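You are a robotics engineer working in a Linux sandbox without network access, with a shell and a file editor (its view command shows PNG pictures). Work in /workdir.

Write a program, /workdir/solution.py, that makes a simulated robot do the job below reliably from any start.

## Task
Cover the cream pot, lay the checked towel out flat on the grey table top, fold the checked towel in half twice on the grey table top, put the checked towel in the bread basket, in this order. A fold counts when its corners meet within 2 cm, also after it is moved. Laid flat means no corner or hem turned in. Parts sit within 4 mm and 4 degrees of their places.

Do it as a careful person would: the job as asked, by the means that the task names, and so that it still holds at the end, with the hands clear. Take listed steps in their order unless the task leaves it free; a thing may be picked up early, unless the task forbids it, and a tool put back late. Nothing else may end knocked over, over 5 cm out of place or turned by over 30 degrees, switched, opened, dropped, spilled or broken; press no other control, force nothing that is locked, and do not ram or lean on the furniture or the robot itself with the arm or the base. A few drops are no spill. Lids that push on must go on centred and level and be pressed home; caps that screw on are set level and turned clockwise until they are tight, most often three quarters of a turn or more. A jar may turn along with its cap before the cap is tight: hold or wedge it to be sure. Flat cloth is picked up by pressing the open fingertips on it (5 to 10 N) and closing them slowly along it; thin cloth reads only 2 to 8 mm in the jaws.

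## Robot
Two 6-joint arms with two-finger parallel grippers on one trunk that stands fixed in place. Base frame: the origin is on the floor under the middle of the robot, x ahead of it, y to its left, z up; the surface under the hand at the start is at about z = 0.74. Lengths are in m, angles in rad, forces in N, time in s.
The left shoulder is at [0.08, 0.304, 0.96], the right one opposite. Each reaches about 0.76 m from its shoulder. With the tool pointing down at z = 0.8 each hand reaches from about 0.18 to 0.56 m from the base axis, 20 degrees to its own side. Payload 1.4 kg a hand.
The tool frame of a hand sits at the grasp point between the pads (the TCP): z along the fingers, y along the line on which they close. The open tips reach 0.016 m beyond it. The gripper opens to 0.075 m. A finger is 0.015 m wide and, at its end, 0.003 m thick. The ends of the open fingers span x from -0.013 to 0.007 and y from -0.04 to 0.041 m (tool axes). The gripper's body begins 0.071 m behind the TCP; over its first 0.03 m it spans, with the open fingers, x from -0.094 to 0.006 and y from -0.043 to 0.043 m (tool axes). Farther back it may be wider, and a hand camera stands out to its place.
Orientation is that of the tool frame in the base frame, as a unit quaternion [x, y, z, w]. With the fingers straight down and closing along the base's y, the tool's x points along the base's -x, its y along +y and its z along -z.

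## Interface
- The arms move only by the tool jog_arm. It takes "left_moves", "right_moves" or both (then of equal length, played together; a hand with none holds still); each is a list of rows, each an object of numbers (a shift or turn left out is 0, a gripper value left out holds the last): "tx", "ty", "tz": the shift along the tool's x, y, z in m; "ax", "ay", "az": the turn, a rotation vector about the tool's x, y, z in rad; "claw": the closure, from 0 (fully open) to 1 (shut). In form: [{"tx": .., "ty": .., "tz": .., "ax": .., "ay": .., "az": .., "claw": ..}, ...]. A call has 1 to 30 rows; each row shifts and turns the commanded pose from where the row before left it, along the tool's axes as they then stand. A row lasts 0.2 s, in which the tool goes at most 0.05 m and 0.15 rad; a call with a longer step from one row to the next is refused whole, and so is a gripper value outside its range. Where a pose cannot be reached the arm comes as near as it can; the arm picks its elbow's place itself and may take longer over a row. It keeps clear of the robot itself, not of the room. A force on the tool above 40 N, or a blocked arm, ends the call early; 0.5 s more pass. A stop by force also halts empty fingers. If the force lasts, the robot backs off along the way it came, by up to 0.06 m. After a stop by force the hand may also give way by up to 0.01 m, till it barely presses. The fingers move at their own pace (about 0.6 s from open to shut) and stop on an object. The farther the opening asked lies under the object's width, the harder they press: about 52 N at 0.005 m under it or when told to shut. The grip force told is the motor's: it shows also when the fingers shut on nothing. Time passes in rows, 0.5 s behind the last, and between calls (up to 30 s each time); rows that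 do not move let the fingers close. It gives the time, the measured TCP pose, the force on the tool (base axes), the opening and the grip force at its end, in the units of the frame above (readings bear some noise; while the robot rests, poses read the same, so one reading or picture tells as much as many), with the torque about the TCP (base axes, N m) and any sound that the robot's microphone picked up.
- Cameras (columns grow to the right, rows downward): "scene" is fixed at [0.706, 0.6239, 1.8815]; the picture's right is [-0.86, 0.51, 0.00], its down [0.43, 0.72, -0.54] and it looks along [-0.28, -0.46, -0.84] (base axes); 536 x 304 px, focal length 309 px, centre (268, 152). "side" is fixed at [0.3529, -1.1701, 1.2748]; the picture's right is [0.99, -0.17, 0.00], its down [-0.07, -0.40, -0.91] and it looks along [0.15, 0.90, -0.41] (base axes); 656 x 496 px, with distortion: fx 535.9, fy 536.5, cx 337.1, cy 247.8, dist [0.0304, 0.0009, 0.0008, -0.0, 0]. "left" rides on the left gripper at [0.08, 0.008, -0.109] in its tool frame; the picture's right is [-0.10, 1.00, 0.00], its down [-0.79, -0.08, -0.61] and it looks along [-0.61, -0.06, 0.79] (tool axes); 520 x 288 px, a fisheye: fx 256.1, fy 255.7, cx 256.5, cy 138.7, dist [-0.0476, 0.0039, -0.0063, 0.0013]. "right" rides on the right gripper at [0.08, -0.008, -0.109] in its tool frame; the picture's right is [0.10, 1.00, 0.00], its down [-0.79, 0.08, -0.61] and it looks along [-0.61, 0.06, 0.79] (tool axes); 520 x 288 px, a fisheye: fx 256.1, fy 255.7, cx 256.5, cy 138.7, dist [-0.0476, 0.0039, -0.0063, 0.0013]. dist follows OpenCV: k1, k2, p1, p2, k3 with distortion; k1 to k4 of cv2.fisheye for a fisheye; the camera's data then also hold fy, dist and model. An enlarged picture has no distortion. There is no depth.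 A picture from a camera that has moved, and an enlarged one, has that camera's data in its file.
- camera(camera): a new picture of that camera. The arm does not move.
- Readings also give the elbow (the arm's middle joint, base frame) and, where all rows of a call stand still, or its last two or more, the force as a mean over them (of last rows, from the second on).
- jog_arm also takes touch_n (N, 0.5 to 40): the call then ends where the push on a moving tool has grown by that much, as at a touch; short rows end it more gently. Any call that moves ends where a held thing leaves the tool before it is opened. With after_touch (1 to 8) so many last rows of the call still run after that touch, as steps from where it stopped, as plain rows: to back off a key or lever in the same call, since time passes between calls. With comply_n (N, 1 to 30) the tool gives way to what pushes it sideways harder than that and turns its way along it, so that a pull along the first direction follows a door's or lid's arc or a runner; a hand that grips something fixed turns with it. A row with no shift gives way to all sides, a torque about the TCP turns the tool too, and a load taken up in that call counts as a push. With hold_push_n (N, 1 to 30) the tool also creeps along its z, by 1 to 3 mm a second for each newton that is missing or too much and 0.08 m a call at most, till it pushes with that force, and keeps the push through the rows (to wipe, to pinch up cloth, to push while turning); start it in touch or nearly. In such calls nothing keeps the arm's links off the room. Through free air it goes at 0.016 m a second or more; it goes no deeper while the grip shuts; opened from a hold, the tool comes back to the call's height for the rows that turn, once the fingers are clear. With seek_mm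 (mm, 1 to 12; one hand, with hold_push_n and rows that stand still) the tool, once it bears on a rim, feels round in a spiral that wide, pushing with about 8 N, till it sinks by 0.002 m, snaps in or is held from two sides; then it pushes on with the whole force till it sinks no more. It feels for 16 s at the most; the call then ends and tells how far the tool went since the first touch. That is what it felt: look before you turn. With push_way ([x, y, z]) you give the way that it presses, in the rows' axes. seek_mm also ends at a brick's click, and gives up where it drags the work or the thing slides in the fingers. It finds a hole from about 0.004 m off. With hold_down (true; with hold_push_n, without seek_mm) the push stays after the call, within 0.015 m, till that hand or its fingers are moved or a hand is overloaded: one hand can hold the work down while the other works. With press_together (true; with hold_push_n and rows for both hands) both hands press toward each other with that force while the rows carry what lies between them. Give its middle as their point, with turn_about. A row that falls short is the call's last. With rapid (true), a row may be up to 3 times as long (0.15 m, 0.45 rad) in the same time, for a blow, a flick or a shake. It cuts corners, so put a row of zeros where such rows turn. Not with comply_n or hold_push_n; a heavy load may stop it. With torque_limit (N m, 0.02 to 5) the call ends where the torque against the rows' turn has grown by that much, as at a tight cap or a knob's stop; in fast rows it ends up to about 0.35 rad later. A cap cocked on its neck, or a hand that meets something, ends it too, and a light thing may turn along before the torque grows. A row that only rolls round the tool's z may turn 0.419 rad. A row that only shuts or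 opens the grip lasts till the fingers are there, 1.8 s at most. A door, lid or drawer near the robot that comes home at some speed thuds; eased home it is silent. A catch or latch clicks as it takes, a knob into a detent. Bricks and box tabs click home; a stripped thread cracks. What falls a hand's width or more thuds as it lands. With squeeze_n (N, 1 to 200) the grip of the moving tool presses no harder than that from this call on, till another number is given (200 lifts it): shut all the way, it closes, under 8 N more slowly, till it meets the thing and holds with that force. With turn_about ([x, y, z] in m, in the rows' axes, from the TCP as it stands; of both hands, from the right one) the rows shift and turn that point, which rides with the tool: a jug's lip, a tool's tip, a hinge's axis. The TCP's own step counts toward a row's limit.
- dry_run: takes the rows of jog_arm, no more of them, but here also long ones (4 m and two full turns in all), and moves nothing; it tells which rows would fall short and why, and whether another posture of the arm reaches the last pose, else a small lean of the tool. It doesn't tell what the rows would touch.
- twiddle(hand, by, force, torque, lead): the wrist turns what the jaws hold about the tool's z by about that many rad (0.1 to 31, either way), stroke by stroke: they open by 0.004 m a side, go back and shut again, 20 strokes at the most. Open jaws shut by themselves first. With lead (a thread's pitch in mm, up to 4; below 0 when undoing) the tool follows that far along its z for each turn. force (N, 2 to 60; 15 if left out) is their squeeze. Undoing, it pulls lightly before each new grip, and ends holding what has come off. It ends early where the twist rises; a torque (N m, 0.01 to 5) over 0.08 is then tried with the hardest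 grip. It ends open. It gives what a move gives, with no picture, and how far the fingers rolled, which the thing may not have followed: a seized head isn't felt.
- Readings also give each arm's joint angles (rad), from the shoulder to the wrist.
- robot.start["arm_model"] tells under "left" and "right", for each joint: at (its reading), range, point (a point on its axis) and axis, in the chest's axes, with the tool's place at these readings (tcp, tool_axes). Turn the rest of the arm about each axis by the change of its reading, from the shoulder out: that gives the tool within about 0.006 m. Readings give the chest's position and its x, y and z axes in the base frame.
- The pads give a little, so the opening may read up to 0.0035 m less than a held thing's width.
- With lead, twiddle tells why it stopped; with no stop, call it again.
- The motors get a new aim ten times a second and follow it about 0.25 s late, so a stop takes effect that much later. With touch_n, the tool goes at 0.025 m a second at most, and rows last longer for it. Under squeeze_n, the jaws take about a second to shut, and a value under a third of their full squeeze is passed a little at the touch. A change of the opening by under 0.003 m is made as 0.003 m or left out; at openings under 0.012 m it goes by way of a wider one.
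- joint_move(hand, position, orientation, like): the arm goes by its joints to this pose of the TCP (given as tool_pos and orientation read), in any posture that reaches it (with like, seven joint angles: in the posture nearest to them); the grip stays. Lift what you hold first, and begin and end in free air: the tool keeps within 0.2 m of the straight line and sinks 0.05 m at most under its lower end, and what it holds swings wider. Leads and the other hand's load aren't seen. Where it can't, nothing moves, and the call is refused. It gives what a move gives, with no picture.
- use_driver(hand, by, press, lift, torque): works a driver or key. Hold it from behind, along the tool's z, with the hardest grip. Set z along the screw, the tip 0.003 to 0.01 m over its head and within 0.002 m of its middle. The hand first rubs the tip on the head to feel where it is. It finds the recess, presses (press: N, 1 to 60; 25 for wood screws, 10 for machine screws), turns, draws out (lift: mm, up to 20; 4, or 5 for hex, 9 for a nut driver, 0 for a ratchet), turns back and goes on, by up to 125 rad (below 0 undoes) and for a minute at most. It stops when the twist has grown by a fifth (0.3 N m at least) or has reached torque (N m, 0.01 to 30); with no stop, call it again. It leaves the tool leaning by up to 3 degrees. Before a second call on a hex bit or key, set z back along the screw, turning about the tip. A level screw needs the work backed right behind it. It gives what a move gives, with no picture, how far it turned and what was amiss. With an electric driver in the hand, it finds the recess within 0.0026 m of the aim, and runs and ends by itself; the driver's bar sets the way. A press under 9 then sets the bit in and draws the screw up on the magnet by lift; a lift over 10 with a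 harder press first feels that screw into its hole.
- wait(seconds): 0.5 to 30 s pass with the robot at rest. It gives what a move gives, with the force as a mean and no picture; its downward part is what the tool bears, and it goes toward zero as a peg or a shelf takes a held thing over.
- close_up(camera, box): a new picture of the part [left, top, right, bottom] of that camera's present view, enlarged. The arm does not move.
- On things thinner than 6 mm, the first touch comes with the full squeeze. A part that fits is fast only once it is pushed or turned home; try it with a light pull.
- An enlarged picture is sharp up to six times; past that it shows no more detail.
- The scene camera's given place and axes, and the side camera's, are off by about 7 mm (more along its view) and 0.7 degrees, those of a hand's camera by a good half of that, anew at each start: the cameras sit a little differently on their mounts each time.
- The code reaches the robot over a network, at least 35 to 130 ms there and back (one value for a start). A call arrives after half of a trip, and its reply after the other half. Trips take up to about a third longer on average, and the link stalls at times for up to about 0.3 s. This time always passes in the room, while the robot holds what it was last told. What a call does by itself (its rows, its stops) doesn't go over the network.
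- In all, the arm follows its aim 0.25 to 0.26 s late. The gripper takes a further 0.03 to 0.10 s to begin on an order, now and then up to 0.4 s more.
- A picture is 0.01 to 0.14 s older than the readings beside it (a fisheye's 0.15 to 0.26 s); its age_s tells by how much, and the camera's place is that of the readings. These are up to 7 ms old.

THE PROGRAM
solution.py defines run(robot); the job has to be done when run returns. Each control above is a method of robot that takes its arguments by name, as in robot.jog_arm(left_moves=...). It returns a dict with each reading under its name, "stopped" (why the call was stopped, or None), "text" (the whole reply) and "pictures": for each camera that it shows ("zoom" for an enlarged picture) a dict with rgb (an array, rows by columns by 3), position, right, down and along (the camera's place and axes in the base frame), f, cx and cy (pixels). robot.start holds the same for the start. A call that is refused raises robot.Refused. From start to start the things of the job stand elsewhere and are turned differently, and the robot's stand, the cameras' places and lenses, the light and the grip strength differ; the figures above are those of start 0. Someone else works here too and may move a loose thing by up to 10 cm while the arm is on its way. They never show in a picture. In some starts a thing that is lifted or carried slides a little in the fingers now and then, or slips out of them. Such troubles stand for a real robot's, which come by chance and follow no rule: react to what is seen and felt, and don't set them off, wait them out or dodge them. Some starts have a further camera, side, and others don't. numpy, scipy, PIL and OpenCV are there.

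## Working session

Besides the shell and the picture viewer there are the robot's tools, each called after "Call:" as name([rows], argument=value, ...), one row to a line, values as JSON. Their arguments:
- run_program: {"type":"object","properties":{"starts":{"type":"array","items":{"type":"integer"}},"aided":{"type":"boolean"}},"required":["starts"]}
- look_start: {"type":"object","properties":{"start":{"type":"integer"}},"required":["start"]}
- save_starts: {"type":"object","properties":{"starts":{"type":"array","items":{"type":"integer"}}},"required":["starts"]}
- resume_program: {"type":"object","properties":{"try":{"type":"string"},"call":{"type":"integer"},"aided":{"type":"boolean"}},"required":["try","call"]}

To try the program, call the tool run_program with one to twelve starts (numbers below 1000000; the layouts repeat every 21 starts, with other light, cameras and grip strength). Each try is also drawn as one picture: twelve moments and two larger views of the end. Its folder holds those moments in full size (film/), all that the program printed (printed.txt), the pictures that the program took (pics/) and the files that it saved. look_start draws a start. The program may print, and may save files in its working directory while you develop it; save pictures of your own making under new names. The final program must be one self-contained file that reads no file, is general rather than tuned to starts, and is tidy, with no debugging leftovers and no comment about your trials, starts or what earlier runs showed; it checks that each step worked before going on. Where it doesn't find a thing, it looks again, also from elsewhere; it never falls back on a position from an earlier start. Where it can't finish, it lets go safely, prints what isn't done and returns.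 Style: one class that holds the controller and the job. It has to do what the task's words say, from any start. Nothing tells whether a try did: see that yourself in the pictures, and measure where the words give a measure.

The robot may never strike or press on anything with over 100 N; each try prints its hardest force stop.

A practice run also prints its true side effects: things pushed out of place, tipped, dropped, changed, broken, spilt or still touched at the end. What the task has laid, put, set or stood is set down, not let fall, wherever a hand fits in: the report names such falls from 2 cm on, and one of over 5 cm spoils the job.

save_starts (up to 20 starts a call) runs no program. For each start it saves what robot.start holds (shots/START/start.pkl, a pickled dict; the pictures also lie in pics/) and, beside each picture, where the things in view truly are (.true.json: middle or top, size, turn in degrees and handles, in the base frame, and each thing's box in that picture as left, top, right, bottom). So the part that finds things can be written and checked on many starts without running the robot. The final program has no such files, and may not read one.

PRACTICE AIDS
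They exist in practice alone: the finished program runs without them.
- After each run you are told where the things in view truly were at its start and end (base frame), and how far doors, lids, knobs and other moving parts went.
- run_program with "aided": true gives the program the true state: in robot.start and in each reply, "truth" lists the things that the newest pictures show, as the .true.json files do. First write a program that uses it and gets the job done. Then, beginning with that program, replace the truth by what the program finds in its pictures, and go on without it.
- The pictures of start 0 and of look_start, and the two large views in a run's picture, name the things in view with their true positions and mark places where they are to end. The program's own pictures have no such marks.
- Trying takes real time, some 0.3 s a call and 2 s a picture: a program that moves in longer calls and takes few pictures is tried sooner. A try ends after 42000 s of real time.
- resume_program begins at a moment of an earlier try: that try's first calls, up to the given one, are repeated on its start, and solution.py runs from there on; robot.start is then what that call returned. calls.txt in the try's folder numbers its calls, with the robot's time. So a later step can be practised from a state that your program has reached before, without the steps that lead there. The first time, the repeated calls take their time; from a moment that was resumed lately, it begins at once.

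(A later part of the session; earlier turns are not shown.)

View /workdir/tmp/m.png

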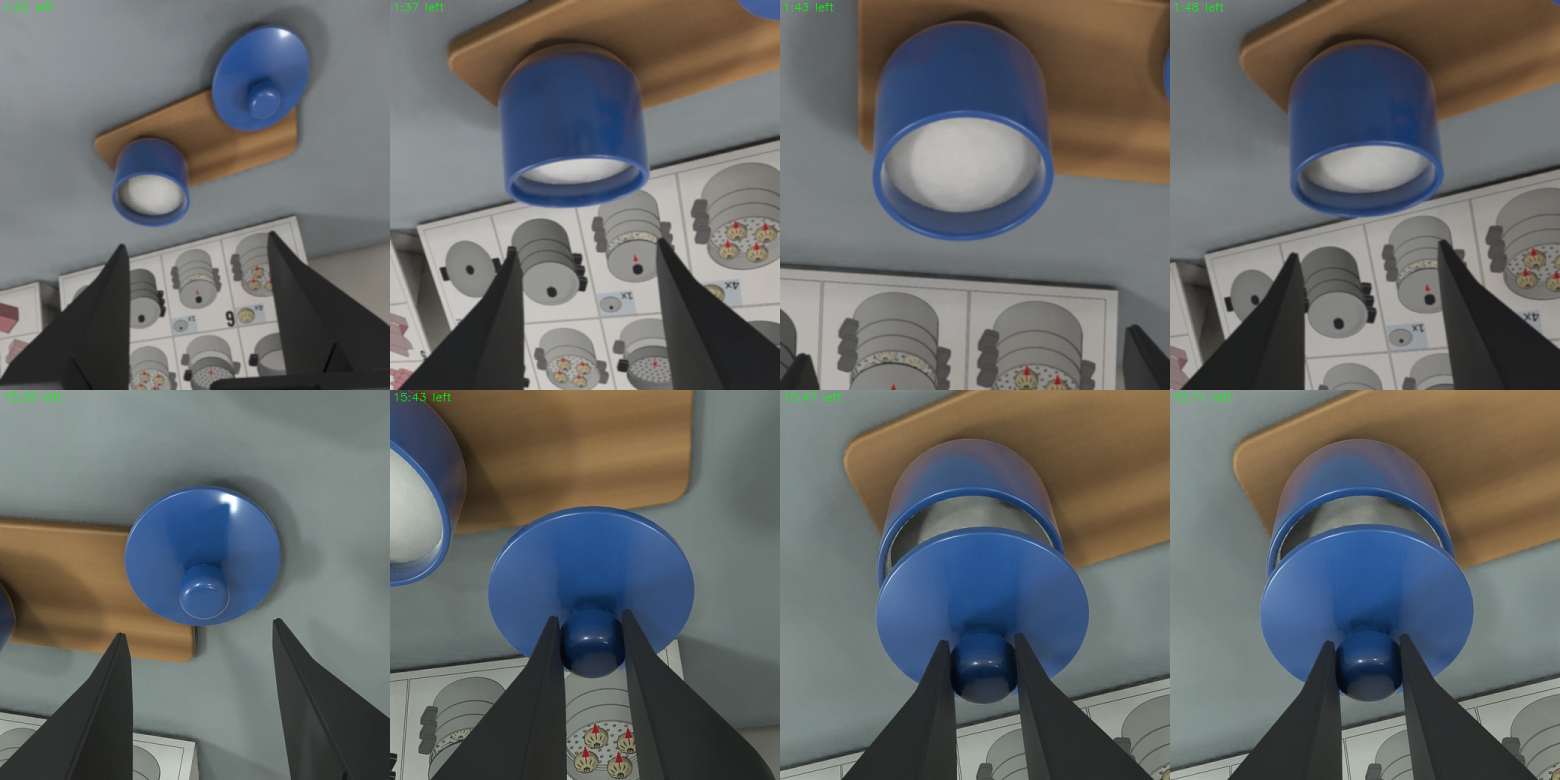

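```bash
cd /workdir && ls && wc -l src/*.py
```

```text
__pycache__
build.sh
dev.py
mont.py
pics
runs
shots
solution.py
src
src_010
src_013
src_old
start0
tmp
  198 src/00_head.py
  174 src/10_motion.py
  136 src/20_camera.py
  133 src/25_things.py
   88 src/30_sight.py
  136 src/35_lid.py
  238 src/40_towel.py
   91 src/50_fold.py
   42 src/devtail.py
 1236 total
```

```bash
cd /workdir && cat src/00_head.py src/10_motion.py
```

```text
"""Cover the cream pot, lay the towel out flat, fold it twice and put it in the bread basket.

A place of a hand is six numbers: x, y, z of its fingertips, the heading (the way its camera
faces, seen from above) and the lean of the fingers toward that heading and to the left of it.
"""
import itertools
from types import SimpleNamespace

import cv2
import numpy as np
from scipy import ndimage
from scipy.optimize import least_squares
from scipy.spatial.transform import Rotation

HANDS = ("left", "right")
OTHER = {"left": "right", "right": "left"}
SIDE = {"left": 1.0, "right": -1.0}
UP = np.array([0.0, 0.0, 1.0])

# The robot.
SHOULDER = {"left": np.array([0.06, 0.3, 0.96]), "right": np.array([0.06, -0.3, 0.96])}
SHOULDER_OUT, UPPER_ARM, FOREARM, FOREARM_BEND, WRIST = 0.02, 0.264, 0.2522, 0.2402, 0.074
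WRIST_TO_TCP = np.array([0.044, 0.0, 0.1663])
JOINT_LOW = np.array([-2.4, -1.4, 0.78, -1.42, -1.4, -1.95])
JOINT_HIGH = np.array([2.4, 1.95, 2.95, 1.42, 1.4, 1.95])
POINTING_DOWN = np.diag([-1.0, 1.0, -1.0])
FULL_OPENING = 0.075
FINGERTIP = np.array([0.003, 0.0, 0.016])
BULGES = np.array([[0.085, 0.0, -0.16], [0.085, 0.0, -0.11], [0.0, 0.06, -0.055], [0.0, -0.06, -0.055], [-0.044, 0.0, -0.24]])
UNDERSIDE = np.array([[x, y, z] for x, z in ((-0.094, -0.071), (-0.06, -0.065), (-0.03, -0.025), (0.0, -0.071), (0.1, -0.11))
                      for y in (-0.04, 0.0, 0.04)])
TRUNK_FRONT, TRUNK_TOP = 0.18, 0.93
WIDE_BOX = [90, 0, 430, 200]
FINGER_PEAKS = np.array([[0.0055, -0.0397, 0.016], [0.0055, 0.0397, 0.016]])

# The things.
TABLE_Z = 0.74
TOWEL_LONG, TOWEL_SHORT = 0.47, 0.33
INSET, RIDGE = 0.021, 0.033
BASKET_HALF, BASKET_TOP = np.array([0.1525, 0.1175]), 0.785
TABLE_HALF, BOARD_HALF = np.array([0.345, 0.595]), np.array([0.047, 0.095])
SIGNS = np.array([[1, 1], [1, -1], [-1, -1], [-1, 1]])

# The pot and its lid: rings of (radius, height) from where the two meet. A pose is x, y, z and two tilts.
POT = ((0.0365, -0.05), (0.037, -0.002), (0.036, 0.0))
LID = ((0.029, -0.007), (0.037, 0.0005), (0.0368, 0.0025), (0.011, 0.027), (0.0085, 0.03))
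LID_ON_POT = POT[:1] + LID[1:]
LID_IN_HAND = ((0.011, 0.03), (0.0305, -0.007), *LID[1:3])
POT_RIM, KNOB = 0.803, 0.023

# The map of the table: a grid of points in the base frame.
CELL = 0.002
GRID = np.stack(np.meshgrid(np.arange(0, 1, CELL), np.arange(-1, 1, CELL), indexing="ij"), -1)


def turn(vector):
    """Rotation matrix of a rotation vector."""
    return cv2.Rodrigues(np.asarray(vector, float))[0]


def turn_between(first, second):
    """Rotation vector, in the axes of the first orientation, that leads to the second."""
    return Rotation.from_matrix(first.T @ second).as_rotvec()


def norm(vectors):
    return np.linalg.norm(vectors, axis=-1)


def unit(vectors):
    return vectors / (norm(vectors)[..., None] + 1e-12)


def bearing(vector):
    return np.arctan2(vector[1], vector[0])


def way(angle):
    return np.array([np.cos(angle), np.sin(angle)])


def wrap(angle):
    return (angle + np.pi) % (2 * np.pi) - np.pi


def at_height(points, z):
    points = np.asarray(points, float)[..., :2]
    return np.concatenate([points, np.full(points.shape[:-1] + (1,), z)], -1)


def across(vector):
    return np.array([-vector[1], vector[0]])


def place_at(point, height, heading, lean=0.0, cant=0.0):
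    """The place at some height over a point of the table."""
    return np.r_[point[:2], TABLE_Z + height, heading, lean, cant]


def shifted(place, step=(0, 0), rise=0.0):
    return place + np.r_[step, rise, 0, 0, 0]


def axes_at(place):
    return turn(place[3] * UP) @ turn([place[5], -place[4], 0]) @ POINTING_DOWN


def round_body(shape, pose):
    """Points on the rings of a round thing."""
    ring = way(np.linspace(0, 2 * np.pi, 48, endpoint=False)).T
    return pose[:3] + np.array([at_height(radius * ring, z) for radius, z in shape]) @ turn([*pose[3:], 0]).T


def silhouette(view, points):
    """The pixels of a view that a convex thing with these points covers."""
    pixels = project(view, points).reshape(-1, 2).clip(-3000, 3000).astype(np.int32)
    return cv2.fillConvexPoly(np.zeros(view["rgb"].shape[:2], np.uint8), cv2.convexHull(pixels), 1) > 0


def disc(radius):
    """A round window on the map."""
    return cv2.getStructuringElement(cv2.MORPH_ELLIPSE, (2 * round(radius / CELL) + 1,) * 2)


def on_map(values, points):
    return ndimage.map_coordinates(values, np.moveaxis((points - GRID[0, 0]) / CELL, -1, 0), order=0)


def tool_pose(hand, joints):
    """Forward kinematics: position and axes of the tool."""
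    swing, shoulder, elbow, pitch, sideways, roll = joints
    slopes = np.array([shoulder, shoulder + elbow - FOREARM_BEND, shoulder + elbow + pitch])
    links = np.array([UPPER_ARM, FOREARM, WRIST])
    plane = turn(swing * UP)
    axes = plane @ turn([0, slopes[2], 0]) @ turn([-sideways, 0, 0]) @ turn(roll * UP)
    wrist = plane @ [SHOULDER_OUT + links @ np.sin(slopes), 0, links @ np.cos(slopes)]
    return SHOULDER[hand] + wrist + axes @ WRIST_TO_TCP, axes


def joint_angles(hand, position, axes):
    """Inverse kinematics; beyond its reach the arm comes out straight."""
    wrist = position - axes @ WRIST_TO_TCP - SHOULDER[hand]
    swing = bearing(wrist)
    local = turn(-swing * UP) @ axes
    slope = np.arctan2(local[0, 2], local[2, 2]) % (2 * np.pi)
    unrolled = np.array([np.cos(slope), 0, -np.sin(slope)]) @ local
    out = np.hypot(*wrist[:2]) - SHOULDER_OUT - WRIST * np.sin(slope)
    high = wrist[2] - WRIST * np.cos(slope)
    bend = np.arccos(np.clip((out**2 + high**2 - UPPER_ARM**2 - FOREARM**2) / (2 * UPPER_ARM * FOREARM), -1, 1))
    shoulder = np.arctan2(out, high) - np.arctan2(FOREARM * np.sin(bend), UPPER_ARM + FOREARM * np.cos(bend))
    elbow = bend + FOREARM_BEND
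    return np.array([swing, shoulder, elbow, slope - shoulder - elbow,
                     np.arcsin(np.clip(local[1, 2], -1, 1)), -bearing(unrolled)])


def project(view, points):
    """Pixels at which points of the room appear in a view; points behind it land far outside."""
    x, y, z = np.moveaxis((np.asarray(points, float) - view["position"]) @ view["axes"], -1, 0)
    if view.get("model") == "fisheye":
        radius = np.hypot(x, y) + 1e-9
        angle = np.minimum(np.arctan2(radius, z), 1.4)
        scale = angle * np.polyval([*view["dist"][::-1], 1], angle**2) / radius
    else:
        scale = 1 / np.maximum(z, 1e-3)
    return np.stack([view["cx"] + view["f"] * x * scale, view["cy"] + view.get("fy", view["f"]) * y * scale], -1) - 0.5


def sight_lines(view, pixels):
    """Unit directions, in the camera's axes, in which pixels look."""
    flat = (np.asarray(pixels, float) + 0.5 - [view["cx"], view["cy"]]) / [view["f"], view.get("fy", view["f"])]
    radius = norm(flat)[..., None]
    angle = np.arctan(radius)
    if view.get("model") == "fisheye":
        for _ in range(8):
            angle = radius / np.polyval([*view["dist"][::-1], 1], angle**2)
    return np.concatenate([unit(flat) * np.sin(angle), np.cos(angle)], -1)


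class TowelJob:
    """The controller of both arms and the job that it does with them."""

    def __init__(self, robot):
        self.robot = robot
        self.state = robot.start
        self.joint_error = {hand: np.zeros(6) for hand in HANDS}
        self.base_error = {hand: np.zeros(3) for hand in HANDS}
        self.aimed = {hand: self.reading(hand) for hand in HANDS}
        self.place = {hand: np.r_[position + axes @ FINGERTIP, bearing(-axes[:, 0]), 0, 0]
                      for hand, (position, axes) in self.aimed.items()}
        self.table_middle, self.table_turn, self.centre = None, 0.0, 0.0
        self.pot = self.lid = self.basket = self.basket_edge = self.board_edge = None
        self.told_mount, self.mount, self.backward, self.likeness = {}, {}, {}, {}
        for hand, (position, axes) in self.aimed.items():
            picture = robot.start["pictures"][hand]
            self.told_mount[hand] = self.mount[hand] = (
                (picture["position"] - position) @ axes,
                axes.T @ np.c_[picture["right"], picture["down"], picture["along"]])

    def reading(self, hand):
        return (np.array(self.state[hand + "_tool_pos"]),
                Rotation.from_quat(self.state[hand + "_orientation"]).as_matrix())

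    def opening(self, hand):
        return self.state[hand + "_grip_width"]

    def corrected(self, hand, position, axes, sign=1):
        """The true pose for a reading of the tool or, with sign -1, the reading for a true pose."""
        shift = self.base_error[hand]
        joints = joint_angles(hand, position - shift * (sign < 0), axes)
        moved, axes = tool_pose(hand, joints + sign * self.joint_error[hand])
        return position + moved - tool_pose(hand, joints)[0] + sign * shift, axes

    def pose(self, hand):
        return self.corrected(hand, *self.reading(hand))

    def fingertips(self, hand):
        position, axes = self.pose(hand)
        return position + axes @ FINGERTIP

    def in_reach(self, hand, point, axes):
        """Whether the fingertips can be at a point with the joints in range and the hand clear of things."""
        position = point - axes @ FINGERTIP - self.base_error[hand]
        joints = joint_angles(hand, position, axes) - self.joint_error[hand]
        bulges = position + BULGES @ axes.T
        underside = np.maximum(point, [-9, -9, TABLE_Z]) + (UNDERSIDE - FINGERTIP) @ axes.T
        return bool((joints > JOINT_LOW).all() and (joints < JOINT_HIGH).all()
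                    and (bulges[:, 0] + np.maximum(bulges[:, 2] - TRUNK_TOP, 0) > TRUNK_FRONT).all()
                    and (underside[:, 2] > self.skyline(underside)).all())

    def skyline(self, points):
        """How high the covered pot and the basket's rim stand at some points, with a margin."""
        heights = np.zeros(len(points))
        if self.pot is not None and self.covered():
            heights = np.interp(norm(points[:, :2] - self.pot[:2]), [0.025, 0.05, 0.07], [0.845, 0.822, 0.7])
        if self.basket is not None:
            heights = np.maximum(heights, (abs(self.off_basket(points)) < 0.02) * (BASKET_TOP + 0.005))
        return heights

    def off_basket(self, points):
        """How far points lie outside the basket's rim, seen from above."""
        along = way(self.basket[2])
        return (abs((points[..., :2] - self.basket[:2]) @ np.c_[along, across(along)]) - BASKET_HALF).max(-1)

    def orientation(self, hand, place, slack=2.0):
        """The tool's axes at a place, tilted by up to slack outward or toward the trunk as the reach needs."""
        axes = axes_at(place)
        outward = np.r_[way(bearing(place[:2] - SHOULDER[hand][:2]) - np.pi / 2), 0]
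        for extra in np.arange(0, slack + 0.01, 0.025):
            for tilted in (turn(outward * extra) @ axes, turn([0, min(extra, 0.8), 0]) @ axes):
                if self.in_reach(hand, place[:3], tilted):
                    return tilted
        return None

    def tilt_needed(self, hand, place):
        axes = self.orientation(hand, place)
        return np.inf if axes is None else np.arccos(np.clip(-axes[2, 2], -1, 1))

    def command(self, hand, place):
        """The reading of the tool that puts the hand at a place or, too near the trunk, a little ahead of it."""
        for ahead in np.arange(6) * 0.01:
            axes = self.orientation(hand, shifted(place, (ahead, 0)))
            if axes is not None:
                return self.corrected(hand, place[:3] + [ahead, 0, 0] - axes @ FINGERTIP, axes, -1)
        raise RuntimeError(f"the {hand} hand cannot reach {place[:3].round(2)}")

    def move(self, routes, pace=0.048, claw=None, rest=0, **options):
        """Take one or both hands, in step, along lists of places."""
        routes = {hand: np.vstack([self.place[hand], route]) for hand, route in routes.items()}
        legs = np.diff(list(routes.values()), axis=1)
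        counts = np.maximum(norm(legs[..., :3]) / pace, norm(legs[..., 3:]) / 0.135).max(0).astype(int) + 1
        marks = np.concatenate([leg + np.arange(1, count + 1) / count for leg, count in enumerate(counts)])
        paths = {}
        for hand, route in routes.items():
            places = np.array([np.interp(marks, range(len(route)), column) for column in route.T]).T
            paths[hand] = [self.command(hand, place) for place in places]
            paths[hand] += paths[hand][-1:] * rest
        for hand, route in routes.items():
            self.place[hand] = route[-1].copy()
        self.follow(paths, claw, **options)

    def follow(self, paths, claw=None, **options):
        """Send poses, in terms of the readings, as rows; claw is one closure or one for each pose."""
        count = len(next(iter(paths.values())))
        claws = [None] * count if claw is None else np.broadcast_to(claw, count)
        rows = {hand: [] for hand in paths}
        for index in range(count):
            steps = {hand: (path[index][0] - self.aimed[hand][0], turn_between(self.aimed[hand][1], path[index][1]))
                     for hand, path in paths.items()}
            parts = int(max(max(norm(shift) / 0.0498, norm(spin) / 0.148) for shift, spin in steps.values())) + 1
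            for hand, (shift, spin) in steps.items():
                for part in range(parts):
                    step = np.r_[shift @ self.aimed[hand][1] @ turn(spin * part / parts), spin] / parts
                    row = dict(zip(("tx", "ty", "tz", "ax", "ay", "az"), step.round(6).tolist()))
                    rows[hand].append(row if claws[index] is None else {**row, "claw": float(claws[index])})
                self.aimed[hand] = paths[hand][index]
        for first in range(0, len(rows[hand]), 30):
            self.state = self.robot.jog_arm(**{hand + "_moves": rows[hand][first:first + 30] for hand in rows}, **options)
            if self.state["stopped"] or "out of reach" in self.state["text"]:
                for hand in paths:
                    self.take_stock(hand)
                raise RuntimeError(f"a move fell short ({self.state['stopped'] or 'out of reach'})")
        for hand in paths:
            if self.place[hand][2] > TABLE_Z:
                self.track(hand)

    def take_stock(self, hand):
        """Start anew from where a hand has come to rest."""
        axes = self.pose(hand)[1]
        outward = bearing(self.fingertips(hand)[:2] - SHOULDER[hand][:2])
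        heading = outward + wrap(bearing(axes[:, 1]) - np.pi / 2 - outward)
        self.aimed[hand] = self.reading(hand)
        self.place[hand] = np.r_[self.fingertips(hand), heading, np.arctan2(axes[:2, 2] @ way(heading), -axes[2, 2]), 0]

    def track(self, hand):
        """Draw the believed command toward the reading: sag and pressing set the two apart unseen."""
        position, axes = self.reading(hand)
        shift, spin = self.aimed[hand][0] - position, turn_between(axes, self.aimed[hand][1])
        self.aimed[hand] = (position + np.clip(0.8 * shift, -0.005, 0.005), axes @ turn(np.clip(0.8 * spin, -0.02, 0.02)))

    def settle(self, hands, within=0.002, tries=3):
        """Make up for the joints' friction till the hands are at their places."""
        for _ in range(tries):
            paths = {}
            for hand in hands:
                wanted, (position, axes) = self.command(hand, self.place[hand]), self.reading(hand)
                if norm(wanted[0] - position) > within:
                    paths[hand] = [(self.aimed[hand][0] + wanted[0] - position,
                                    wanted[1] @ axes.T @ self.aimed[hand][1])] * 2
            if not paths:
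                return
            self.follow(paths)

    def lower(self, steps, **options):
        """Take hands down by a step each in short rows, keeping what settling has made up."""
        shares = np.linspace(0, 1, int(max(map(norm, steps.values())) / 0.012) + 2)[1:]
        paths = {}
        for hand, step in steps.items():
            position, axes = self.aimed[hand]
            self.place[hand][:3] += step
            paths[hand] = [(position + share * step, axes) for share in shares]
        self.follow(paths, **options)

    def lift(self, hands, height, **options):
        self.move({hand: [shifted(self.place[hand], rise=height)] for hand in hands}, **options)

    def grip(self, hands, width, **options):
        self.follow({hand: [self.aimed[hand]] for hand in hands}, 1 - width / FULL_OPENING, **options)

    def spot(self, ahead, aside):
        """A point on the table, measured from its middle away from the robot and to the left."""
        return self.table_middle + ahead * way(self.table_turn) + aside * across(way(self.table_turn))

    def on_table(self, points):
        """The reverse of spot."""
        return (points[..., :2] - self.table_middle) @ np.c_[way(self.table_turn), across(way(self.table_turn))]

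    def station(self, hand, ahead, aside, height, heading=None, lean=0.0):
        """A place over the table; with no heading the hand faces away from its shoulder."""
        point = self.spot(ahead, aside)
        heading = bearing(point - SHOULDER[hand][:2]) if heading is None else self.table_turn + heading
        return place_at(point, height, heading, lean)

    def park(self, hand):
        """Take an empty hand up and out of the other's way."""
        aside = place_at([0.3, 0.42 * SIDE[hand]], 0.28, 0.3 * SIDE[hand], 0.2)
        if norm(self.place[hand] - aside) > 0.001:
            self.move({hand: [self.raised(hand), aside]}, claw=0)

    def raised(self, hand):
        """The place over a hand at which it is clear of everything on the table."""
        return shifted(self.place[hand], rise=max(TABLE_Z + 0.13 - self.place[hand][2], 0))
```

```bash
cd /workdir && cat src/20_camera.py src/25_things.py
```

```text
    # ------------------------------------------------------------------ cameras and their calibration

    def view_of(self, camera, picture):
        """A picture with its camera's pose, corrected if the camera rides on a hand."""
        view = dict(picture, camera=camera, axes=np.c_[picture["right"], picture["down"], picture["along"]])
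        if camera in HANDS:
            offset, tilt = self.told_mount[camera]
            axes = Rotation.from_matrix(view["axes"] @ tilt.T).as_matrix()
            view.update(reading=(view["position"] - axes @ offset, axes), opening=self.opening(camera))
            self.locate(view)
        return view

    def locate(self, view):
        position, axes = view["tool"] = self.corrected(view["camera"], *view["reading"])
        offset, tilt = self.mount[view["camera"]]
        view.update(position=position + axes @ offset, axes=axes @ tilt)

    def look(self, camera, box=None):
        if box is None:
            return self.view_of(camera, self.robot.camera(camera=camera)["pictures"][camera])
        return self.view_of(camera, self.robot.close_up(camera=camera, box=box)["pictures"]["zoom"])

    def look_at(self, hand, point, radius):
        """A hand's enlarged picture of what lies within a radius of a point."""
        view = dict(self.robot.start["pictures"][hand], camera=hand, reading=self.reading(hand))
        self.locate(view)
        size = np.array(view["rgb"].shape[1::-1])
        middle, half = np.clip(project(view, point[:3]), 0, size), radius * view["f"] / norm(point[:3] - view["position"])
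        return self.look(hand, np.clip([middle - half, middle + half], 0, size).astype(int).ravel().tolist())

    def regard(self, hand, point, distance, swing=0.0):
        """Point the fingers at something from a distance, so that the camera sees it clear of them."""
        for lean in np.arange(0, 1, 0.05):
            place = np.r_[point[:3], bearing(point[:2] - SHOULDER[hand][:2]) + swing, lean, 0]
            place[:3] -= distance * axes_at(place)[:, 2]
            if self.orientation(hand, place, 0.1) is not None:
                break
        self.move({hand: [self.raised(hand), place]}, claw=0, rest=2)

    @staticmethod
    def gripper_in(views):
        """What stays dark in all of a hand's views: its own gripper and the rim of the lens."""
        light = np.percentile([view["rgb"].max(2) for view in views], 80, axis=0)
        return light < 0.62 * np.median(light[:90, 130:390])

    @staticmethod
    def finger_peaks(gripper):
        """The two pixels at which the open fingers end."""
        labels = ndimage.label(gripper)[0]
        rows, columns = np.nonzero(labels[:200, 120:400] == np.bincount(labels[gripper]).argmax())
        peaks = []
        for half in (columns < 140, columns >= 140):
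            top = half & (rows <= rows[half].min() + 1)
            peaks.append([120 + columns[top].mean(), rows[half].min() - 0.5])
        return np.array(peaks)

    @staticmethod
    def matches(views, grippers):
        """Rows of two views' numbers and their sight lines to one and the same feature."""
        sift = cv2.SIFT_create(900, contrastThreshold=0.015)
        features = []
        for view in views:
            grey = cv2.resize(cv2.cvtColor(view["rgb"], cv2.COLOR_RGB2GRAY), None, fx=2, fy=2, interpolation=cv2.INTER_CUBIC)
            free = ~ndimage.binary_dilation(grippers[view["camera"]], iterations=5)
            points, marks = sift.detectAndCompute(grey, cv2.resize(free.astype(np.uint8), None, fx=2, fy=2))
            pixels = (np.array([point.pt for point in points]) - 0.75) / 2
            features.append((sight_lines(view, pixels), np.sqrt(marks / marks.sum(1, keepdims=True))))
        rows = []
        for first, second in itertools.combinations(range(len(views)), 2):
            (lines, marks), (other_lines, other_marks) = features[first], features[second]
            unlike = 1 - marks @ other_marks.T
            best, two = unlike.argmin(1), np.partition(unlike, 1, axis=1)
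            sure = np.flatnonzero((two[:, 0] < 0.52 * two[:, 1]) & (unlike.argmin(0)[best] == np.arange(len(best))))
            if len(sure) >= 8:
                rows += [np.r_[first, second, lines[k], other_lines[best[k]]] for k in sure[::len(sure) // 60 + 1]]
        return np.array(rows).reshape(-1, 8)

    def calibrate(self, views):
        """Fit the joints' zero errors and the cameras' mounts so that sight lines to a feature meet.

        Returns the number of features that agree in the end.
        """
        own = {hand: [view for view in views if view["camera"] == hand] for hand in HANDS}
        grippers = {hand: self.gripper_in(own[hand]) for hand in HANDS}
        peaks = {hand: self.finger_peaks(grippers[hand]) for hand in HANDS}
        pairs = self.matches(views, grippers)
        first, second = pairs[:, :2].astype(int).T
        spread = np.r_[0.005, 0.01, 0.01, 0.05, 0.05, 0.05, [0.02] * 3, [0.003] * 3, [0.005] * 3]

        def misses(guess):
            for hand, errors in zip(HANDS, guess.reshape(2, -1) * spread):
                self.joint_error[hand], self.base_error[hand] = errors[:6], errors[6:9]
                self.mount[hand] = self.told_mount[hand][0] + errors[9:12], self.told_mount[hand][1] @ turn(errors[12:])
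            for view in views:
                self.locate(view)
            places, axes = (np.array([view[key] for view in views]) for key in ("position", "axes"))
            one = np.einsum("nij,nj->ni", axes[first], pairs[:, 2:5])
            two = np.einsum("nij,nj->ni", axes[second], pairs[:, 5:8])
            base = unit(places[second] - places[first])
            across = np.cross(base, one)
            return (across * two).sum(1) / np.hypot(norm(across), norm(np.cross(base, two))) * views[0]["f"]

        def cost(guess, scale):
            miss = misses(guess)
            terms = [0.6 * np.sign(miss) * np.sqrt(np.log1p((miss / scale)**2)), guess]
            for hand in HANDS:
                view = own[hand][0]
                seen = project(view, view["tool"][0] + FINGER_PEAKS @ view["tool"][1].T) - peaks[hand]
                drift = np.mean([view["tool"][0] - view["reading"][0] for view in own[hand]], 0)
                terms += [3 * np.tanh(seen.ravel() / 6) * 2, drift / 0.002]
            return np.concatenate(terms)

        guess = np.zeros(2 * len(spread))
        for scale in (8, 2, 0.6):
            guess = least_squares(cost, guess, args=(scale,), max_nfev=7).x
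        return int((abs(misses(guess)) < 1).sum())

    def survey(self):
        """Look over the table from several postures with both hands, calibrate on these views and find the things."""
        views = []
        for rise in (0, 0.04, 0.08):
            for x, y, z, heading, lean in ((0.33, 0.3, 1.03, 1.2, 0), (0.3, 0.3, 1.06, -0.2, 0.25), (0.43, 0.17, 1.07, -0.5, 0.6),
                                           (0.43, 0.14, 0.93, 0.1, 0.3), (0.41, 0.33, 0.93, -0.7, 0.3), (0.29, 0.22, 0.94, -0.3, 0.35),
                                           (0.33, 0.22, 0.99, 0.1, 0), (0.35, 0.24, 1.02, -1.4, 0)):
                self.move({hand: [[x, (y + rise) * SIDE[hand], z + rise / 2, heading * SIDE[hand], lean, 0]] for hand in HANDS}, claw=0, rest=2)
                views += [self.look(hand) for hand in HANDS]
            agreeing = self.calibrate(views[-32:])
            self.note("calibrated", agreeing)
            shown = views[-16:] + [self.look("scene")]
            self.pot, self.lid = self.blue_things(views[-16:])
            if agreeing > 150 and self.find_table(shown) and self.find_basket(shown) and self.lid is not None:
                self.find_board(shown)
                self.centre = np.clip(self.on_table(np.array([0.4, 0.0]))[1], 0.26, 0.345)
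                return
        raise RuntimeError("the table, the basket or the pot is not to be seen")

    # ------------------------------------------------------------------ finding the table, the basket, the pot and its lid

    @staticmethod
    def blueness(view):
        logs = np.log(cv2.GaussianBlur(view["rgb"].astype(np.float32), (0, 0), 0.8) + 6)
        return logs[..., 2] - logs[..., 0]

    def blue_in(self, view, margin):
        """The pixels that are bluer than the grey things by a margin."""
        blue = self.blueness(view)
        lit = view["rgb"][..., 2] > 0.42 * np.median(view["rgb"][..., 2][abs(blue - 0.1) < 0.25])
        return lit & (blue > np.median(blue[abs(blue - 0.1) < 0.25]) + margin)

    def mapped(self, view, values, height):
        """A picture's values laid on the map at some height, and where the picture shows the map at all."""
        pixels = project(view, at_height(GRID, height)).astype(np.float32)
        seen = cv2.remap(1 - self.hidden(view), pixels, None, cv2.INTER_NEAREST) > 0
        return cv2.remap(values.astype(np.float32), pixels, None, cv2.INTER_LINEAR, borderMode=cv2.BORDER_REPLICATE), seen

    def find_rectangle(self, views, height, half, belongs, guess, reach):
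        """Middle and turn of a rectangle, and how well it shows.

        belongs tells, from 0 to 1, which points are of it, given their blueness and lightness beside the table's.
        """
        votes, weights = 0, 0.2
        for view in views:
            blue, seen = self.mapped(view, self.blueness(view), height)
            light = self.mapped(view, np.log(view["rgb"].mean(2) + 6), height)[0]
            bare = seen & (norm(GRID - [0.5, 0.05]) < 0.2) & (abs(blue - 0.15) < 0.35)
            if bare.sum() > 500:
                weight = seen * (0.3 / norm(at_height(GRID, height) - view["position"]))
                vote = belongs(blue - np.median(blue[bare]), light - np.median(light[bare]))
                # What stands high enlarges a thing in some views, so a vote against counts more.
                weight *= 2 - 1.5 * vote
                votes, weights = votes + weight * (2 * vote - 1), weights + weight
        sides = np.repeat(1j**np.arange(4), 24)
        outline = sides * (1 + 1j * np.tile(np.linspace(-0.85, 0.85, 24), 4))
        outline = outline.real * half[0] + 1j * outline.imag * half[1]
        best, lever = np.array(guess, float), np.array([1, 1, 1 / max(half)])
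        for step in (0.02, 0.005, 0.001):
            blurred = ndimage.gaussian_filter(votes / weights, (0.4 * step + 0.002) / CELL)
            poses = best + np.array(list(itertools.product(*(np.arange(-far, far + 1e-6, size) for far, size in zip(reach, step * lever)))))
            scores = 0
            for sign in (1, -1):
                points = poses[:, :1] + 1j * poses[:, 1:2] + np.exp(1j * poses[:, 2:]) * (outline - sign * (step + 0.004) * sides)
                scores += sign * on_map(blurred, np.stack([points.real, points.imag], -1)).mean(1) / 2
            best, reach = poses[scores.argmax()], 1.2 * step * lever
        return best, scores.max()

    def find_table(self, views):
        pose, shown = self.find_rectangle(views, TABLE_Z, TABLE_HALF, lambda blue, light: np.exp(-(blue / 0.11)**2 - (light / 0.9)**4), [0.6, 0, 0], [0.2, 0.5, 1])
        self.table_middle, self.table_turn = pose[:2], pose[2]
        self.note("table", pose, round(shown, 2))
        return shown > 0.1

    def find_wooden(self, views, height, half, guess, reach):
        """A wooden rectangle's pose, its corners on the table, and whether it shows."""
        pose, shown = self.find_rectangle(views, height, half, lambda blue, _: np.clip(-2 * blue - 0.3, 0, 1), np.r_[guess, self.table_turn], reach)
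        return pose, self.on_table(pose[:2] + (SIGNS * half) @ np.array([way(pose[2]), across(way(pose[2]))])), shown > 0.15

    def find_basket(self, views):
        pose, corners, shows = self.find_wooden(views, BASKET_TOP, BASKET_HALF, self.spot(-0.05, 0), [0.25, 0.5, 0.8])
        self.note("basket", pose, shows)
        if shows:
            self.basket, self.basket_edge = pose, corners[:, 1].max()
        return shows

    def find_board(self, views):
        pose, corners, shows = self.find_wooden(views, TABLE_Z + 0.006, BOARD_HALF, self.pot[:2], [0.06, 0.1, 0.45])
        self.board_edge = corners[:, 0].min() if shows else self.on_table(self.pot)[0] - 0.05
        self.note("board", pose, self.board_edge, shows)

    def blue_things(self, views):
        """Rough poses of the pot and of its lid, from where all views agree on solid blue or on cream within blue."""
        votes, counts = np.zeros((2, 3) + GRID.shape[:2], np.float32)
        for view in views:
            blue = self.blue_in(view, 0.35)
            solid = blue.astype(np.uint8)
            for contour in cv2.findContours(solid, cv2.RETR_EXTERNAL, cv2.CHAIN_APPROX_SIMPLE)[0]:
                cv2.fillConvexPoly(solid, cv2.convexHull(contour), 1)
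            for level, (values, height) in enumerate(((solid, TABLE_Z + 0.017), (solid, POT_RIM - 0.012), (solid & ~blue, POT_RIM - 0.008))):
                values, seen = self.mapped(view, values, height)
                votes[level] += values * seen
                counts[level] += seen
        low, high, cream = (cv2.filter2D(share**2, -1, disc(radius) / disc(radius).sum())
                            for share, radius in zip(votes / np.maximum(counts, 2), (0.028, 0.028, 0.016)))
        is_open = (cream * low).max() > 0.15
        pot = np.unravel_index((low * high + 3 * is_open * low * cream).argmax(), low.shape)
        lid = np.unravel_index((low * (1 - high) * (norm(GRID - GRID[pot]) > 0.07)).argmax(), low.shape)
        self.note("blue", GRID[pot], GRID[lid], np.array([low[pot], high[pot], (cream * low).max(), low[lid], high[lid]]))
        if high[pot] < 0.15:
            return None, None
        if not is_open:
            return np.r_[GRID[pot], POT_RIM, 0, 0], np.r_[GRID[pot], POT_RIM, 0, 0]
        return np.r_[GRID[pot], POT_RIM, 0, 0], np.r_[GRID[lid], TABLE_Z + 0.013, 0, 0] if low[lid] > 0.3 else None

    def fit_round(self, views, shape, guess, tilting, rising=0.01, cover=None):
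        """Fit a round blue thing to its outlines. Returns its pose and the share of the outlines that fits.

        The first ring shows badly, so an outline counts only where another ring is outermost.
        tilting and rising tell how unsure the guess is; cover holds the points of a thing in front.
        """
        ways = way(np.linspace(0, 2 * np.pi, 48, endpoint=False))
        spread = np.r_[0.02, 0.02, rising, tilting, tilting, [0.002 * (len(views) > 1)] * 3 * len(views)]
        scales = [view["f"] / norm(view["position"] - guess[:3]) for view in views]
        covers = [self.hidden(view) > 0 if cover is None else ndimage.binary_dilation(silhouette(view, cover), iterations=6) for view in views]
        masks = [ndimage.binary_opening(self.blue_in(view, 0.27) & ~covered, iterations=2) for view, covered in zip(views, covers)]

        def bodies(errors):
            return round_body(shape, guess + (errors * spread)[:5]) + (errors * spread)[5:].reshape(-1, 1, 1, 3)

        def misses(errors):
            return np.concatenate([((project(view, body) @ ways).max((0, 1)) - bound)[usable] / scale
                                   for view, body, scale, (bound, usable) in zip(views, bodies(errors), scales, bounds)])

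        def cost(errors, margin):
            miss = misses(errors)
            return np.r_[np.sign(miss) * np.sqrt(np.log1p((6 * miss / margin)**2)), errors]

        errors = np.zeros(len(spread))
        for margin in (0.015, 0.012, 0.008, 0.005, 0.003):
            bounds = []
            for view, mask, covered, body, scale in zip(views, masks, covers, bodies(errors), scales):
                blot = np.argwhere(mask & (ndimage.distance_transform_edt(~silhouette(view, body)) < margin * scale))[:, ::-1]
                if len(blot) < 100:
                    return guess, 0.0
                pixels = project(view, body).reshape(-1, 2)
                outermost = (pixels @ ways).argmax(0)
                in_sight = ndimage.map_coordinates(ndimage.binary_erosion(~covered, iterations=3), pixels[outermost].T[::-1], order=0)
                bounds.append(((blot @ ways).max(0) + 0.5, in_sight & (outermost >= body.shape[1])))
            errors = least_squares(cost, errors, args=(margin,), max_nfev=15).x
        return guess + (errors * spread)[:5], (abs(misses(errors)) < 0.0012).sum() / max(len(misses(errors)), 14 * len(views))
```

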